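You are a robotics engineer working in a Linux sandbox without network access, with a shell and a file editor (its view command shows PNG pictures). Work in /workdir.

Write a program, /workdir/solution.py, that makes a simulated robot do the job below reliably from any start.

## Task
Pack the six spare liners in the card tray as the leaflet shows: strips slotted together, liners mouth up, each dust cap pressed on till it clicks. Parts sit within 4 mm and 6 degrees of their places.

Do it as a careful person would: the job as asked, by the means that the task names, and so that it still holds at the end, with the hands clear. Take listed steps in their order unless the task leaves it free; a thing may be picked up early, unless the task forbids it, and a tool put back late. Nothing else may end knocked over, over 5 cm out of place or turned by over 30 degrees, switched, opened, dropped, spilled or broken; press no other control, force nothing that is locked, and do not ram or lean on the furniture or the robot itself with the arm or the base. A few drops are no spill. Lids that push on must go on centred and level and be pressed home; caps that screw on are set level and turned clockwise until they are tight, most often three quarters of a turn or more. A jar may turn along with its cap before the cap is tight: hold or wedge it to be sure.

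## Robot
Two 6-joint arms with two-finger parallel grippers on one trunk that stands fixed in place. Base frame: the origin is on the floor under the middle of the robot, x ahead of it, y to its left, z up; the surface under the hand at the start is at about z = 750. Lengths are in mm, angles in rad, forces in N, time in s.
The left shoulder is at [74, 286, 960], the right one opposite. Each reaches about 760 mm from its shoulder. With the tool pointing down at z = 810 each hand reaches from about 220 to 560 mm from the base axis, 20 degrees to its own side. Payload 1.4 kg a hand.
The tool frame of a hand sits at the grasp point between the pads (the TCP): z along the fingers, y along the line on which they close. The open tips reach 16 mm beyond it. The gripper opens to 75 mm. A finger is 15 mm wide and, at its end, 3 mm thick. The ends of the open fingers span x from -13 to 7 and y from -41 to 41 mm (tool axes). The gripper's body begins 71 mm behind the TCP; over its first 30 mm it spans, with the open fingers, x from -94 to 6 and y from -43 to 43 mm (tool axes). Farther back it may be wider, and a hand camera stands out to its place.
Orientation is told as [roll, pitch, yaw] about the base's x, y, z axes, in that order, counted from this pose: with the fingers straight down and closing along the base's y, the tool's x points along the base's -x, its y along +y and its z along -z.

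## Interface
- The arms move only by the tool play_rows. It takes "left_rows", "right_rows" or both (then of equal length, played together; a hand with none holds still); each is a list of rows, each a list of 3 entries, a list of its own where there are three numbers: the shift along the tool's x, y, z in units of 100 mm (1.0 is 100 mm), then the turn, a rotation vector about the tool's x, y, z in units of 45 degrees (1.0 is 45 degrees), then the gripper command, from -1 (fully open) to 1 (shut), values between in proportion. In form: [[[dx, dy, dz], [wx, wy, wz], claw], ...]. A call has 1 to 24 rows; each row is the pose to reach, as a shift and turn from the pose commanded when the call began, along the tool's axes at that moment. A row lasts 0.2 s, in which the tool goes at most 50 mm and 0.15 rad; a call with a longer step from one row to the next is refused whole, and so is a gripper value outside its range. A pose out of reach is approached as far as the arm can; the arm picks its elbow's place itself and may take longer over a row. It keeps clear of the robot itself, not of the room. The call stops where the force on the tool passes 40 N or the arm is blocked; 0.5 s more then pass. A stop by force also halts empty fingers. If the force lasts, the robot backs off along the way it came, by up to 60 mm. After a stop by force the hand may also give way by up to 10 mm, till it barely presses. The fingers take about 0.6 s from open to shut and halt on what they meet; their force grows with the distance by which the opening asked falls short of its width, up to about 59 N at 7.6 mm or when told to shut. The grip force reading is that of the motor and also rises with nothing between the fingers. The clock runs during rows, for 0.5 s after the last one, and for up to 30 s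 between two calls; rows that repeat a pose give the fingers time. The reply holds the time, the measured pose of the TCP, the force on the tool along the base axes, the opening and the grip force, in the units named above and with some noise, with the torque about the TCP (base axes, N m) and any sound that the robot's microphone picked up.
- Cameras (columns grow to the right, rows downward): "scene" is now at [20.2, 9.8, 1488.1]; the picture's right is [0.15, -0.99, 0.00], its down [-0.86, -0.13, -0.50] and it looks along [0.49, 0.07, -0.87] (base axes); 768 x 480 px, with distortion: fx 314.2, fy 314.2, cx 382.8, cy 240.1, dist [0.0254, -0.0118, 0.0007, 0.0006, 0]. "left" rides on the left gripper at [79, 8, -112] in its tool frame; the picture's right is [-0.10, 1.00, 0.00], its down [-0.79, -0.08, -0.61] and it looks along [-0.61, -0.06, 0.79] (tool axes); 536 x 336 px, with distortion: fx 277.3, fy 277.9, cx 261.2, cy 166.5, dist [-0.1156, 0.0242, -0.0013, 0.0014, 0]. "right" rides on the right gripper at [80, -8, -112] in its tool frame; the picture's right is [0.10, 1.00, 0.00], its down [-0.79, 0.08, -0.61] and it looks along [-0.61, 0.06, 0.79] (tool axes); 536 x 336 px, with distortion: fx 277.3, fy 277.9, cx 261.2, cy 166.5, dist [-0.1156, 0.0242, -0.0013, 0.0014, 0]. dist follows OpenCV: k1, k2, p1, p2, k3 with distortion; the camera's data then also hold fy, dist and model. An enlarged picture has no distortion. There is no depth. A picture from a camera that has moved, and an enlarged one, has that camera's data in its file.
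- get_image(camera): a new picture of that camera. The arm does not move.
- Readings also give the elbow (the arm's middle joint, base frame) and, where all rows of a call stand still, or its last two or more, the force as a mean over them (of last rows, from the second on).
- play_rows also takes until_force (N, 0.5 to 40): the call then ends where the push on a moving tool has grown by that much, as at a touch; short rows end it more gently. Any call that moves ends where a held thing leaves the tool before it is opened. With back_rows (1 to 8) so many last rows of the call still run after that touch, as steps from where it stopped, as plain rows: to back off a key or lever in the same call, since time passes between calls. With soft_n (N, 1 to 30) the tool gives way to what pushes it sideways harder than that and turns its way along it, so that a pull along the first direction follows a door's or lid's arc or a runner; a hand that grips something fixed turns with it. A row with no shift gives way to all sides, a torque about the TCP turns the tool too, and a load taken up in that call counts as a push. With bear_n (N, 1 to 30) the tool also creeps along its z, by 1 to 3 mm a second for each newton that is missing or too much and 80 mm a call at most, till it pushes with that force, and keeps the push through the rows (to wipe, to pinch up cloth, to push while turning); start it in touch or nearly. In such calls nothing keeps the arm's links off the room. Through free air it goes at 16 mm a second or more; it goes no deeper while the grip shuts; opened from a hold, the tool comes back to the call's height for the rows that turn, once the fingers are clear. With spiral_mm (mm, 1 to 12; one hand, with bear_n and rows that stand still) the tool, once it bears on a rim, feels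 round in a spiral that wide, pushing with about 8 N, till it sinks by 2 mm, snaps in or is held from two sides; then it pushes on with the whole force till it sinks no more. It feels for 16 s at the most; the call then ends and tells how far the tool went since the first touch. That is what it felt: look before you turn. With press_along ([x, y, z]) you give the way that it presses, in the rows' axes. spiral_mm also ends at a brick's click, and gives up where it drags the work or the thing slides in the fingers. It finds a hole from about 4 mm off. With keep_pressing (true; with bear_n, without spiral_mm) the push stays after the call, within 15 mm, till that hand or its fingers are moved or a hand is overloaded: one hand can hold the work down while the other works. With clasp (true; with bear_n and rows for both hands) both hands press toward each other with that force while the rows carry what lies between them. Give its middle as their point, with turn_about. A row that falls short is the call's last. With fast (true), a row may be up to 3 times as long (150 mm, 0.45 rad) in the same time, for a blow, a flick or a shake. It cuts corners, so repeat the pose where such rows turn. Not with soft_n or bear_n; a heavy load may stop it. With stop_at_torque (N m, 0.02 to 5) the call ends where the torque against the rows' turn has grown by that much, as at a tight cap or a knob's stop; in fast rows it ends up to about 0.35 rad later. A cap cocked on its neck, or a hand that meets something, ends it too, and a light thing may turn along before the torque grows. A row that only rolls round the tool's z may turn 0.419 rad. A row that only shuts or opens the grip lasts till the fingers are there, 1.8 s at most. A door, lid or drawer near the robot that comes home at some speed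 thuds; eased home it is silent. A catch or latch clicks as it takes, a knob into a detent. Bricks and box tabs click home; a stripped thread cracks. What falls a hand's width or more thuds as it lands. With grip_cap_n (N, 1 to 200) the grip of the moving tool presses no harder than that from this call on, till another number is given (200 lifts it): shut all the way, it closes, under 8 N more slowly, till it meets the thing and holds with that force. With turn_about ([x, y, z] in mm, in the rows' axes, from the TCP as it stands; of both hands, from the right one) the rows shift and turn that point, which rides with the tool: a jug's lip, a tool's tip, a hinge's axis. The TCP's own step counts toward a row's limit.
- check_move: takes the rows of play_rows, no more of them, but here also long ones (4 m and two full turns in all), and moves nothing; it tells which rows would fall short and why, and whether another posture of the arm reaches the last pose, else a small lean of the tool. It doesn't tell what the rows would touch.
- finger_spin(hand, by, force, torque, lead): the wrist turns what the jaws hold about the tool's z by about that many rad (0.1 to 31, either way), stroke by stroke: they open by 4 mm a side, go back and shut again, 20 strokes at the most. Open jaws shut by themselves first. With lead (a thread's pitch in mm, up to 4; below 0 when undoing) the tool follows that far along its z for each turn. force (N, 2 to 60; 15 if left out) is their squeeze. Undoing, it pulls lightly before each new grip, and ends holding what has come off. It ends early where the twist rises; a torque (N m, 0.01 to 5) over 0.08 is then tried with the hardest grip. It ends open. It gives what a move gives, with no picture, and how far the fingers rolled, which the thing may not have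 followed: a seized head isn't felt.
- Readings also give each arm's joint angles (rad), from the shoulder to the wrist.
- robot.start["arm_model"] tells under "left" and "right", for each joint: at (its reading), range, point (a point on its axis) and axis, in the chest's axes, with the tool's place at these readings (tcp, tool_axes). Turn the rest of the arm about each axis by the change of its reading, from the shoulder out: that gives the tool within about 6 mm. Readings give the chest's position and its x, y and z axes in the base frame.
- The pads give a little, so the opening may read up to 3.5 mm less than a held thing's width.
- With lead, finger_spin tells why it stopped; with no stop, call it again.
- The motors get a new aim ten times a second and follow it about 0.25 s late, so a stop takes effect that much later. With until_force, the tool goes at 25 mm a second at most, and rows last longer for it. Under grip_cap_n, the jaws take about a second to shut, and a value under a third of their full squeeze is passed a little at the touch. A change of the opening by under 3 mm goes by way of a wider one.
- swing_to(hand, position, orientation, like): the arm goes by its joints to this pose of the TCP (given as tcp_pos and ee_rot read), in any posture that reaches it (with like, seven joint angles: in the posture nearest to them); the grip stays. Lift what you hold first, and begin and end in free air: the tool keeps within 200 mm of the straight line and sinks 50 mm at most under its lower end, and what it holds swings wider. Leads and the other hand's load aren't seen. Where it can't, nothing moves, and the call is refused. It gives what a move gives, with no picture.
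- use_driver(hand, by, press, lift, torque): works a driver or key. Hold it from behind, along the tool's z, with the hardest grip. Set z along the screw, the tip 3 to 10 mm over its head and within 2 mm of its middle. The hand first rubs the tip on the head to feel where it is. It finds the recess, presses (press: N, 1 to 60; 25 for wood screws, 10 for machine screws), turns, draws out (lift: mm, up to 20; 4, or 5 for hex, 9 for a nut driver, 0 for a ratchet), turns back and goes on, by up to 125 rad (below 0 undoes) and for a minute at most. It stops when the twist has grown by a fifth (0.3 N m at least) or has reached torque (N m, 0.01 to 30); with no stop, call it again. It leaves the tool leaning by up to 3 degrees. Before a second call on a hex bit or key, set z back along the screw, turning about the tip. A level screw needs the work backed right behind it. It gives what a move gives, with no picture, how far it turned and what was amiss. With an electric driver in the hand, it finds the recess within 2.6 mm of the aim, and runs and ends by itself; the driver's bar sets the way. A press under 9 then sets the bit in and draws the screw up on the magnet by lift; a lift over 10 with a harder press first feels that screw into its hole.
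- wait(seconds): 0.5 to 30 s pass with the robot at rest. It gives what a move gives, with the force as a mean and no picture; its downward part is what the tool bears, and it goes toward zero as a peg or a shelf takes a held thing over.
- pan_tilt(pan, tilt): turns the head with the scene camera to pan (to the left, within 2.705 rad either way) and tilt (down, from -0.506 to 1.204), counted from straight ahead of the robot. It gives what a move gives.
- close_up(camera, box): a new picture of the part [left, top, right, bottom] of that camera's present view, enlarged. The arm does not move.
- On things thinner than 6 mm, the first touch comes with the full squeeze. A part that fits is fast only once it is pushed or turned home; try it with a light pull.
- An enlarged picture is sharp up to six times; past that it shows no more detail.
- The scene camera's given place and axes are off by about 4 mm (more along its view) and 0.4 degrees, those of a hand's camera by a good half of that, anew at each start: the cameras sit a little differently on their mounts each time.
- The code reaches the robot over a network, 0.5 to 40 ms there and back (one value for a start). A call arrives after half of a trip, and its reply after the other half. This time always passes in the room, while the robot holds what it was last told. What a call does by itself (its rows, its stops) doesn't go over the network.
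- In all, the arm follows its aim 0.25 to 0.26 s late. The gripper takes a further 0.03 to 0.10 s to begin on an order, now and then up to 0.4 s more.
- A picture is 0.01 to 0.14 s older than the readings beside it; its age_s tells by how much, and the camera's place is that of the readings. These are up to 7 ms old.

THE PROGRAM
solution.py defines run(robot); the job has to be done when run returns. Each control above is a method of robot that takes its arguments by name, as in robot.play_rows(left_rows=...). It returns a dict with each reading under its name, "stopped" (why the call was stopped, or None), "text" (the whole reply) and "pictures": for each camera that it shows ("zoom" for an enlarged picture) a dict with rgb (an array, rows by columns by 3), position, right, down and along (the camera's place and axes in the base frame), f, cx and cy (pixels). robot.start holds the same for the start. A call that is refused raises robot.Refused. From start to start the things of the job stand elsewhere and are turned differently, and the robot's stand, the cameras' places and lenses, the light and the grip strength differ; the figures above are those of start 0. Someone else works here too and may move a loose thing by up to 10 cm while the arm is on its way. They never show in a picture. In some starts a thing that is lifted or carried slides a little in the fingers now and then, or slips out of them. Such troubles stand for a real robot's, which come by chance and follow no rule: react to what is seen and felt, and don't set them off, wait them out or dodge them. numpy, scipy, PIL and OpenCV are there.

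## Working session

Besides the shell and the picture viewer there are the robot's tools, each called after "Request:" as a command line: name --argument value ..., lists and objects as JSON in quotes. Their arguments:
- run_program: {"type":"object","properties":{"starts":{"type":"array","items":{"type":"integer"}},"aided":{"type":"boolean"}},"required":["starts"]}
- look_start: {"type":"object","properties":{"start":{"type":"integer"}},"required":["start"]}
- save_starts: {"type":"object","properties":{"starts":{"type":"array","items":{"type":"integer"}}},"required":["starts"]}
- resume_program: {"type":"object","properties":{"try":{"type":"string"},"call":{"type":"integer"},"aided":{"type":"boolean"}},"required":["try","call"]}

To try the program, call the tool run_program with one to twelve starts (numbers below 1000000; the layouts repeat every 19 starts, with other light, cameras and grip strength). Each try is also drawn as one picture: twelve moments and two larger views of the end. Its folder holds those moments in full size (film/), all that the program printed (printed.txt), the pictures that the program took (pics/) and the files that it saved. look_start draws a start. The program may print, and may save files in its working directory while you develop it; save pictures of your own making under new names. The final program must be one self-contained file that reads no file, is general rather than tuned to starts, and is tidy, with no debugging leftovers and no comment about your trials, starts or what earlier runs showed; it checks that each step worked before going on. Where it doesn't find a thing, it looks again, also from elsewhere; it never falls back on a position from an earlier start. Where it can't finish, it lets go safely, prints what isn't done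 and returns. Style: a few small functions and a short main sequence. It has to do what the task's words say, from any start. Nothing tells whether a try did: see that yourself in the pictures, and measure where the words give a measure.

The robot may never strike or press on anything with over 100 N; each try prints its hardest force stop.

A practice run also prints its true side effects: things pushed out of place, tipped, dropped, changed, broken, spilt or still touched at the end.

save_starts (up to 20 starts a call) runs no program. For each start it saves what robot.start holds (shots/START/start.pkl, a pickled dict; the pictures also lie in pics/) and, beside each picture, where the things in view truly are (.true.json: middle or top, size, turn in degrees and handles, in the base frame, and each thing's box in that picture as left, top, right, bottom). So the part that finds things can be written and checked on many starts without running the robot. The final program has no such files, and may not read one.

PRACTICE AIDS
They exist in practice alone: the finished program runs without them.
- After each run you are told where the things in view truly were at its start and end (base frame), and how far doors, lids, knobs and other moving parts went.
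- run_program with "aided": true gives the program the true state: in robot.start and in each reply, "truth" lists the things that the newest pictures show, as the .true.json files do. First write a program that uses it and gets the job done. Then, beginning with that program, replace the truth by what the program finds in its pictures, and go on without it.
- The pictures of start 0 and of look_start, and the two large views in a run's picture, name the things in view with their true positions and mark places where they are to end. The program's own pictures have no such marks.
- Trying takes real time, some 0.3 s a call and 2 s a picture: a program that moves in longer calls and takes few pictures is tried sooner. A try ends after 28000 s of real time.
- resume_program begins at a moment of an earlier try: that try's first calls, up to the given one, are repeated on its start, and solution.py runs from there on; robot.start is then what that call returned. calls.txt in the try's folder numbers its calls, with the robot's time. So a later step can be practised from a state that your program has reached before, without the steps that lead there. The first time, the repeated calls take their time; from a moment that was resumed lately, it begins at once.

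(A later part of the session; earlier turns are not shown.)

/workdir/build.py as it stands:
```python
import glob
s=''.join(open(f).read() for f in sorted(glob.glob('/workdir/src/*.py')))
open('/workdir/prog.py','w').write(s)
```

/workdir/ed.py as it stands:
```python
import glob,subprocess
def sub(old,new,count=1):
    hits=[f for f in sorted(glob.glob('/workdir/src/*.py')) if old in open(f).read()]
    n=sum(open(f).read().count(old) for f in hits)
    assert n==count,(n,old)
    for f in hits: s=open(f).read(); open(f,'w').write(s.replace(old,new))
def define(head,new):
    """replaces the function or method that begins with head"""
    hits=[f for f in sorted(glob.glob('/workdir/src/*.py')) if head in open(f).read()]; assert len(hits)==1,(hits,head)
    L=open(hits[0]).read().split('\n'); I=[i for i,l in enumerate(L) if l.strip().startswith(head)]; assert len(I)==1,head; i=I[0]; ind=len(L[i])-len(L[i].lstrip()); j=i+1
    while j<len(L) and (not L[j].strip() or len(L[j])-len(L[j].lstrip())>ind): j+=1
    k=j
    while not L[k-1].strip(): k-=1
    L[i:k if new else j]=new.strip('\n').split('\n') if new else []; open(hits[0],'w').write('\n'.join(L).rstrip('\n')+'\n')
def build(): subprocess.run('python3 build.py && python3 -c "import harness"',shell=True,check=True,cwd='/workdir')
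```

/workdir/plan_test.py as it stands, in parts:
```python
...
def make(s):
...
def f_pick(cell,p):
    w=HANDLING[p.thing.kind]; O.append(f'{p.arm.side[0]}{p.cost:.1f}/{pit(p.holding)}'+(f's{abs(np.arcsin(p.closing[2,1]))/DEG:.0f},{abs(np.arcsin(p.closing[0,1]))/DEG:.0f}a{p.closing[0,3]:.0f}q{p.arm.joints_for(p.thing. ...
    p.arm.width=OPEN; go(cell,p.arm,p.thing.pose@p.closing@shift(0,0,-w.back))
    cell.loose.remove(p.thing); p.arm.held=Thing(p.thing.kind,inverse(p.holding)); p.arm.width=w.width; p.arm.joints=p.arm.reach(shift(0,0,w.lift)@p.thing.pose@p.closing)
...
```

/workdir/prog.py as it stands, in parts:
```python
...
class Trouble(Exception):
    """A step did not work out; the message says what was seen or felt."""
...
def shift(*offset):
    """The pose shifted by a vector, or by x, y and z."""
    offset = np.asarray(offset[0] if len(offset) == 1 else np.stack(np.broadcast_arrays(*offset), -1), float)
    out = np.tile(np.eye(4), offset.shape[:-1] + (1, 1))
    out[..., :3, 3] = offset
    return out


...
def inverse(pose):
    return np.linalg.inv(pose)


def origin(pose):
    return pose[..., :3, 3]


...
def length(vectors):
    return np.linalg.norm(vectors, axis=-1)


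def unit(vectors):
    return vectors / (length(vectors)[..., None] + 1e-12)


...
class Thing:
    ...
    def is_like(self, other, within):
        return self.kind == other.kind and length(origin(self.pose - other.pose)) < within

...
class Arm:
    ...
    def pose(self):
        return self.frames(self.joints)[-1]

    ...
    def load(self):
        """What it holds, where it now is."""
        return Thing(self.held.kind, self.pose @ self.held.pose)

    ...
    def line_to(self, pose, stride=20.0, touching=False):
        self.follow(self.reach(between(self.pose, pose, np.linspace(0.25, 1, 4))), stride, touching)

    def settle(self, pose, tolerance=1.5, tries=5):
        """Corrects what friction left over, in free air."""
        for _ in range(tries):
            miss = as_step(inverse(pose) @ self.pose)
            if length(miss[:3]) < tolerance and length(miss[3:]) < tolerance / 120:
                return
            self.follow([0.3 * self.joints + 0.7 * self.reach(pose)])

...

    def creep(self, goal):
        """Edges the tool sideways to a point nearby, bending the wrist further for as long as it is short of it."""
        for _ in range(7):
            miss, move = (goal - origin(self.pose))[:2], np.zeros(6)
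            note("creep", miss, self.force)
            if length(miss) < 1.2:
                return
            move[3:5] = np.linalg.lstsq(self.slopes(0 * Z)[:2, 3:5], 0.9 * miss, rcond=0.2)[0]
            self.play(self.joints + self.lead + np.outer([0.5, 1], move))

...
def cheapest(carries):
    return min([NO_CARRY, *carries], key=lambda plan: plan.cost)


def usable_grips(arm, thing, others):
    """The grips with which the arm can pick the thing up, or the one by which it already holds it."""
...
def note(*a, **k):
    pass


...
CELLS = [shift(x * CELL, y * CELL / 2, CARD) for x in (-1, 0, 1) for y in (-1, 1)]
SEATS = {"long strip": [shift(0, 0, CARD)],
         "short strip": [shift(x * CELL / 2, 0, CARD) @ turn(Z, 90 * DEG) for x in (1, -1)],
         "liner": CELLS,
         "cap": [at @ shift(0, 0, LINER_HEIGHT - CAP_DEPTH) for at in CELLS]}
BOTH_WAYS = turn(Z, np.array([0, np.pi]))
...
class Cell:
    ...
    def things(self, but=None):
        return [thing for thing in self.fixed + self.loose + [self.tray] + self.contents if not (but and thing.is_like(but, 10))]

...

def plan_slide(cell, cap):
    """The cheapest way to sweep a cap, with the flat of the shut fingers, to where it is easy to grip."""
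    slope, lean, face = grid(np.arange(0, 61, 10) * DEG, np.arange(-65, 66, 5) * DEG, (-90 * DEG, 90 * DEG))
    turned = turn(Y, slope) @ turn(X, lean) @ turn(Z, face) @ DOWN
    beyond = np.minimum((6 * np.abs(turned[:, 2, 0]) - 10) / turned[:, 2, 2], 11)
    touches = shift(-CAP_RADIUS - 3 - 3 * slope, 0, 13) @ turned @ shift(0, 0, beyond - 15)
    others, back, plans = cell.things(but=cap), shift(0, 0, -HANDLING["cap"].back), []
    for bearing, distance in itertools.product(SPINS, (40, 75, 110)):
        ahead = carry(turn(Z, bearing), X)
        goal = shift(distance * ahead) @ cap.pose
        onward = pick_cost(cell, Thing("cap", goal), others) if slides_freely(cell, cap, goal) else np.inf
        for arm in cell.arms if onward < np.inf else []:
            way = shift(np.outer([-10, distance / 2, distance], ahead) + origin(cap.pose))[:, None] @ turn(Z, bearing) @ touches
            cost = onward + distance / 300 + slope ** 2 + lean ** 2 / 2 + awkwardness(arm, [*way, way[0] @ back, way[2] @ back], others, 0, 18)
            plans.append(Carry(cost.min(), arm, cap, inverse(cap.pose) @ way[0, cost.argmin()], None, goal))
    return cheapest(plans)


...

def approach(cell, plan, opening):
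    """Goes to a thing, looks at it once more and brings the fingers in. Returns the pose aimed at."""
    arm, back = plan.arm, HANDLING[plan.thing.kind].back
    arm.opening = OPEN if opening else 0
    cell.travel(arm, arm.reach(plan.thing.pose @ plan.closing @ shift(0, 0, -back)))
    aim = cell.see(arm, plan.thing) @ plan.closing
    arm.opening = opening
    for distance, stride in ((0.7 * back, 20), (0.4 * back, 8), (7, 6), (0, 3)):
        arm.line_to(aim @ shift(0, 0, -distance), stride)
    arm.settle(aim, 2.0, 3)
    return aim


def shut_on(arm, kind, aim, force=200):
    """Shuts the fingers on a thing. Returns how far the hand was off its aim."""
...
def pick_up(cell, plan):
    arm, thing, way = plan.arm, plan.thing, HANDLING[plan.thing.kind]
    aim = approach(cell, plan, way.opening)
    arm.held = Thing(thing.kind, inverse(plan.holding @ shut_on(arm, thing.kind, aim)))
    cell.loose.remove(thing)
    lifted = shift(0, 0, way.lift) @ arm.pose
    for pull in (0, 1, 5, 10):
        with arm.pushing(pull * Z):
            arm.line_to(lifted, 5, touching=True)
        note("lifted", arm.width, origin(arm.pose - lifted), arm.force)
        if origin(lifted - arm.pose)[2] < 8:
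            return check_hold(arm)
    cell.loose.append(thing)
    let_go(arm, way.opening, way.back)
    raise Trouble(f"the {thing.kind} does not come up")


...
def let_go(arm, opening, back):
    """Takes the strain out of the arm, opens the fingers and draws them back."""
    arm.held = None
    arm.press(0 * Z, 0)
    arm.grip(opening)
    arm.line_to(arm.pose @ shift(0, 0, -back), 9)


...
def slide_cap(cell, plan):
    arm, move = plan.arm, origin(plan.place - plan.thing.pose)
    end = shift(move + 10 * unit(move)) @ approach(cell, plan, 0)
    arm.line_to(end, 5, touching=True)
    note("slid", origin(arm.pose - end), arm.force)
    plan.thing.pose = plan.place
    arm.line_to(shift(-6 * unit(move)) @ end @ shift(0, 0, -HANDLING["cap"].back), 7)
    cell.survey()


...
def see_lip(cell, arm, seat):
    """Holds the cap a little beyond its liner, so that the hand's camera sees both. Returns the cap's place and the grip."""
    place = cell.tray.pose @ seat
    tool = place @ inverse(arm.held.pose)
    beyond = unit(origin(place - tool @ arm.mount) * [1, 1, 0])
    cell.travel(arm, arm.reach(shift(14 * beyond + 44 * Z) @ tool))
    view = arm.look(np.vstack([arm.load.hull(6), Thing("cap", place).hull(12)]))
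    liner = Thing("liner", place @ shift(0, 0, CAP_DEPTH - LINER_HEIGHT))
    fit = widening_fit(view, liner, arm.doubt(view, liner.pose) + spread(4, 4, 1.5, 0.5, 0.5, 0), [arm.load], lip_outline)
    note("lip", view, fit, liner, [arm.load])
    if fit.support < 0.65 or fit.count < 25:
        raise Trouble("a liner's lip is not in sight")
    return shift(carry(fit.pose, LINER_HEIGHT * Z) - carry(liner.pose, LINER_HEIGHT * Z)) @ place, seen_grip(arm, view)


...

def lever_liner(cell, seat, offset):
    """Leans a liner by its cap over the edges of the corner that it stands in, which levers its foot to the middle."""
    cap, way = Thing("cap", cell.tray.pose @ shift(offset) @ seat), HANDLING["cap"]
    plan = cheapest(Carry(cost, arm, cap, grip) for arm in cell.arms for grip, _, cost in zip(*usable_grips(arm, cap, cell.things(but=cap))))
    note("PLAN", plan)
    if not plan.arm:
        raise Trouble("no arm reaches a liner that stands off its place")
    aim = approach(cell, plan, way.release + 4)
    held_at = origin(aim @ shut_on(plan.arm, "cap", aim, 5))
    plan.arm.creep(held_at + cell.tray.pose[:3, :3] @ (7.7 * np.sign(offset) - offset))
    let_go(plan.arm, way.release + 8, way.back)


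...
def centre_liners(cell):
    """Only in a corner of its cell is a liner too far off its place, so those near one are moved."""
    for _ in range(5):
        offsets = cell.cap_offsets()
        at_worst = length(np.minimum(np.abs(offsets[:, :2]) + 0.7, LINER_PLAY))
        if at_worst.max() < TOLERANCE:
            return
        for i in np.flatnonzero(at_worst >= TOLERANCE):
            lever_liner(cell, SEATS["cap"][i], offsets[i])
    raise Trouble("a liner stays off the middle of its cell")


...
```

View /workdir/v/m1.png

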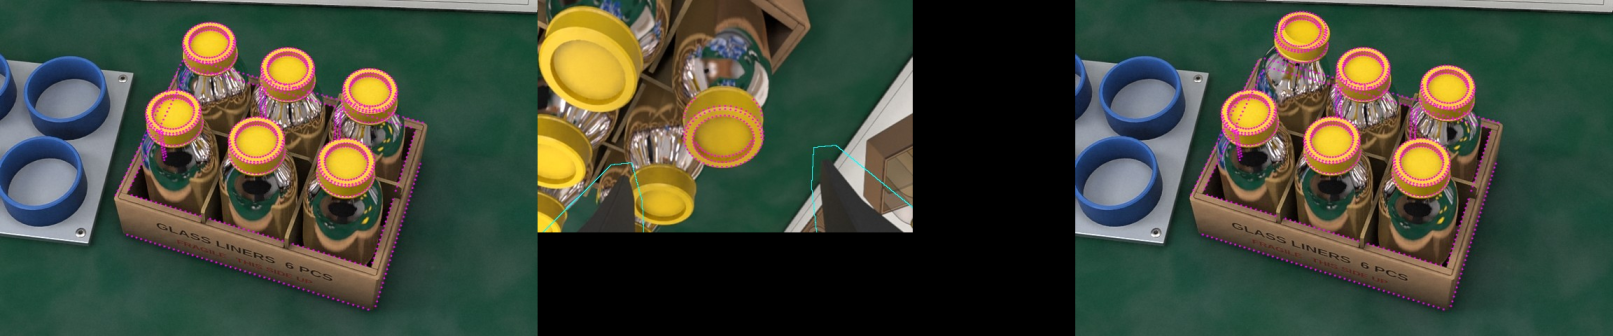

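```bash
cd /workdir && cat > t.py <<'E'
from ed import *
define("def creep(", '')
define("def lever_liner(", '''
def reseat_liner(cell, seat, offset):
    """Lifts a capped liner a little by its body and sets it down nearer the middle of its cell."""
    plan, way = plan_reseat(cell, cell.tray.pose @ shift(offset) @ seat), HANDLING["liner"]
    note("PLAN", plan)
    if not plan.arm:
        raise Trouble("no hand gets at a liner that stands off its place")
    arm, aim = plan.arm, approach(cell, plan, way.release + 5, way.back)
    arm.held = Thing("liner", inverse(plan.holding @ shut_on(arm, "liner", aim)))
    move = -cell.tray.pose[:3, :3] @ offset
    goal, down = origin(arm.load.pose) + move, shift(move) @ arm.pose
    try:
        for _ in range(4):
            arm.line_to(shift(0, 0, 12) @ down, 4, touching=True)
            arm.settle(shift(0, 0, 7) @ down, 1.3, 3)
            arm.line_to(shift(0, 0, -4) @ down, 3, touching=True)
            miss = (origin(arm.load.pose) - goal) * [1, 1, 0]
            note("reseat", origin(arm.load.pose) - goal)
            if length(miss) < 1.5:
                break
            down = shift(-0.7 * miss) @ down
    finally:
        let_go(arm, way.release, way.back)
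''')
sub('''def approach(cell, plan, opening):
    """Goes to a thing, looks at it once more and brings the fingers in. Returns the pose aimed at."""
    arm, back = plan.arm, HANDLING[plan.thing.kind].back
''','''def approach(cell, plan, opening, back):
    """Goes to a thing, looks at it once more and brings the fingers in. Returns the pose aimed at."""
    arm = plan.arm
''')
sub("approach(cell, plan, way.opening)","approach(cell, plan, way.opening, way.back)",2)
sub('''    arm, move = plan.arm, origin(plan.place - plan.thing.pose)
    end = shift(move + 10 * unit(move)) @ approach(cell, plan, 0)''','''    arm, move, back = plan.arm, origin(plan.place - plan.thing.pose), HANDLING["cap"].back
    end = shift(move + 10 * unit(move)) @ approach(cell, plan, 0, back)''')
sub('''@ end @ shift(0, 0, -HANDLING["cap"].back), 7)''','''@ end @ shift(0, 0, -back), 7)''')
sub('''def plan_slide(''','''def plan_reseat(cell, pose):
    """The cheapest grip on a packed liner, which the hand finds by its cap."""
    liner, cap = Thing("liner", pose), Thing("cap", pose @ CAPPED)
    others = [thing for thing in cell.things(but=liner) if not thing.is_like(cap, 10)]
    return cheapest(Carry(cost, arm, cap, inverse(CAPPED) @ grip, grip)
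                    for arm in cell.arms for grip, _, cost in zip(*usable_grips(arm, liner, others)))


def plan_slide(''')
sub('''[at @ shift(0, 0, LINER_HEIGHT - CAP_DEPTH) for at in CELLS]}''','''[at @ CAPPED for at in CELLS]}''')
sub('''SEATS = {"long''','''CAPPED = shift(0, 0, LINER_HEIGHT - CAP_DEPTH)
SEATS = {"long''')
sub('''place @ shift(0, 0, CAP_DEPTH - LINER_HEIGHT))''','''place @ inverse(CAPPED))''')
sub('''lever_liner(cell, SEATS["cap"][i], offsets[i])''','''reseat_liner(cell, CELLS[i], offsets[i])''')
build()
from plan_test import *
for s in range(19):
    cell=make(s); cell.loose=[]; cell.packed=[Thing(k,p) for k in SEATS for p in SEATS[k]]
    P=[plan_reseat(cell,cell.tray.pose@shift(-3*np.sign(origin(c)+.1)*[1,1,0])@c) for c in CELLS]
    print(s,*[f'{p.arm.side[0]}{p.cost:.1f}' if p.arm else 'NONE' for p in P],end=' | ')
E
python3 t.py
```

```text
0 NONE l2.3 NONE NONE NONE NONE | 1 NONE NONE NONE NONE l2.0 NONE | 2 NONE NONE NONE NONE NONE NONE | 3 NONE NONE NONE NONE NONE NONE | 4 NONE NONE NONE NONE NONE NONE | 5 NONE l2.0 NONE NONE NONE NONE | 6 l2.0 NONE NONE NONE r2.0 l2.1 | 7 NONE l2.4 NONE NONE l2.2 NONE | 8 r2.2 NONE NONE NONE l2.1 NONE | 9 l2.0 l2.0 NONE NONE l2.0 NONE | 10 l2.0 l2.3 NONE NONE NONE l2.0 | 11 l2.0 NONE NONE NONE NONE NONE | 12 NONE NONE NONE NONE NONE NONE | 13 l2.0 r2.0 NONE NONE NONE NONE | 14 NONE NONE NONE NONE NONE l2.0 | 15 NONE l2.1 NONE NONE l2.0 NONE | 16 NONE r2.0 NONE NONE NONE NONE | 17 l2.2 NONE NONE NONE NONE NONE | 18 NONE NONE NONE NONE NONE NONE | 
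```

Request:
resume_program --try "041_start5" --call 671 --aided true

```text
start 5: the program ran to its end; ended at 1392 s after 3 calls; force stops 0; side effects: none; picture: runs/047_start5/film.png
truly, at the start (base frame, mm): brown card tray middle [457.0, 80.0, 777.0], turned 79.0 degrees; long card strip middle [560.0, -220.0, 789.0], turned -90.0 degrees; short card strip middle [470.0, -220.0, 789.0], turned -90.0 degrees; short card strip middle [515.0, -220.0, 789.0], turned -90.0 degrees; spare glass liner middle [328.0, 435.0, 812.0], turned 3.0 degrees; spare glass liner middle [301.0, 162.0, 812.0], turned 111.0 degrees; spare glass liner middle [279.0, 77.0, 812.0], turned 179.0 degrees; spare glass liner middle [296.0, 247.0, 812.0], turned -171.0 degrees; spare glass liner middle [625.0, 369.0, 812.0], turned 66.0 degrees; spare glass liner middle [630.0, 248.0, 805.0], turned 163.0 degrees; yellow dust cap middle [407.0, -108.0, 758.0], turned -90.0 degrees; yellow dust cap middle [392.0, -353.0, 758.0], turned 17.0 degrees; yellow dust cap middle [274.0, -243.0, 758.0], turned -55.0 degrees; yellow dust cap middle [540.0, -389.0, 758.0], turned -78.0 degrees; yellow dust cap middle [338.0, -107.0, 758.0], turned 160.0 degrees; yellow dust cap middle [351.0, -231.0, 758.0], turned -46.0 degrees
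truly, at the end (base frame, mm): brown card tray middle [455.0, 73.0, 777.0], turned 79.0 degrees; long card strip middle [455.0, 74.0, 787.0], turned -101.0 degrees; short card strip middle [462.0, 105.0, 787.0], turned 169.0 degrees; short card strip middle [449.0, 41.0, 787.0], turned 169.0 degrees; spare glass liner middle [485.0, 66.0, 816.0], turned -22.0 degrees; spare glass liner middle [498.0, 133.0, 816.0], turned 145.0 degrees; spare glass liner middle [421.0, 80.0, 816.0], turned -115.0 degrees; spare glass liner middle [411.0, 17.0, 816.0], turned -133.0 degrees; spare glass liner middle [471.0, 1.0, 816.0], turned -34.0 degrees; spare glass liner middle [434.0, 145.0, 816.0], turned 130.0 degrees; yellow dust cap middle [434.0, 145.0, 877.0], turned 2.0 degrees; yellow dust cap middle [421.0, 80.0, 877.0], turned 35.0 degrees; yellow dust cap middle [411.0, 17.0, 877.0], turned 112.0 degrees; yellow dust cap middle [485.0, 66.0, 877.0], turned -61.0 degrees; yellow dust cap middle [498.0, 133.0, 877.0], turned -47.0 degrees; yellow dust cap middle [471.0, 1.0, 877.0], turned -102.0 degrees
```

```bash
cd /workdir && cat runs/047_start5/log.txt | ./lg 130 | head -50
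```

```text
(0, '/workdir/runs/041_start5/s/671.pkl')
FINAL [119] seen ( 2.9 -2.4) (-0.6 -0.4) (-0.8 -1.7) (-0.2  2.2) ( 2.5 -2.7) ( 1.6  2.9) 0.93 0.83
FINAL       true ( 2.6 -3.1) (-1.6  0) (-1.1 -1.7) ( 0.4  2.2) ( 2.1 -1.7) ( 1.7  1.9)
PLAN #674 t1392
Traceback (most recent call last):
  File "solution.py", line 12, in run
    try: centre_liners(cell)
         ~~~~~~~~~~~~~^^^^^^
  File "/workdir/prog.py", line 2097, in centre_liners
    reseat_liner(cell, CELLS[i], offsets[i])
    ~~~~~~~~~~~~^^^^^^^^^^^^^^^^^^^^^^^^^^^^
  File "/workdir/prog.py", line 1827, in reseat_liner
    raise Trouble("no hand gets at a liner that stands off its place")
prog.Trouble: no hand gets at a liner that stands off its place
```

```bash
cd /workdir && ls && wc -l src/*.py && cat final.py && cat build.py && cat whole.py && cat solution.py | head -60
```

```text
__pycache__
bak
build.py
capstat.py
dev.py
ed.py
exp_strip.py
final.py
fit0.py
harness.py
hd.py
kin.py
layouts.py
lg
maps.py
mont.py
pics
plan_test.py
prog.py
runs
shots
show.py
sm
solution.py
src
start0
stripstat.py
survey_test.py
t.py
v
vis.py
whole.py
   133 src/a_geometry.py
   214 src/b_things.py
   215 src/c_vision.py
   182 src/d_survey.py
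   222 src/e_arm.py
   209 src/f_plan.py
   408 src/g_cell.py
   260 src/h_handling.py
   141 src/i_strips.py
   192 src/j_main.py
  2176 total
import re,ast
s=open('/workdir/prog.py').read()
s=s.replace('def note(*a, **k):\n    pass\n\n\n','')
s=re.sub(r'(?m)^ *note\(.*\n','',s)
assert 'note(' not in s; ast.parse(s)
open('/workdir/solution.py','w').write(s)
import glob
s=''.join(open(f).read() for f in sorted(glob.glob('/workdir/src/*.py')))
open('/workdir/prog.py','w').write(s)
import sys; sys.path.insert(0,'/workdir')
from harness import *
def run(robot): whole(robot)
import sys; sys.path.insert(0,'/workdir')
from harness import *
import glob
def find_state(robot):
    best=[]
    for f in glob.glob('/workdir/runs/0[4-9]*/log.txt'):
        for l in open(f):
            if l.startswith('STATE'): best.append((abs(float(l.split()[2])-robot.start['time']),f[:-7]+f's/{l.split()[1]}.pkl'))
    log(min(best)); return min(best)[1]
def run(robot):
    robot=Spy(robot); cell=load_state(find_state(robot),robot)
    try: centre_liners(cell)
    except Exception: log(traceback.format_exc())
```

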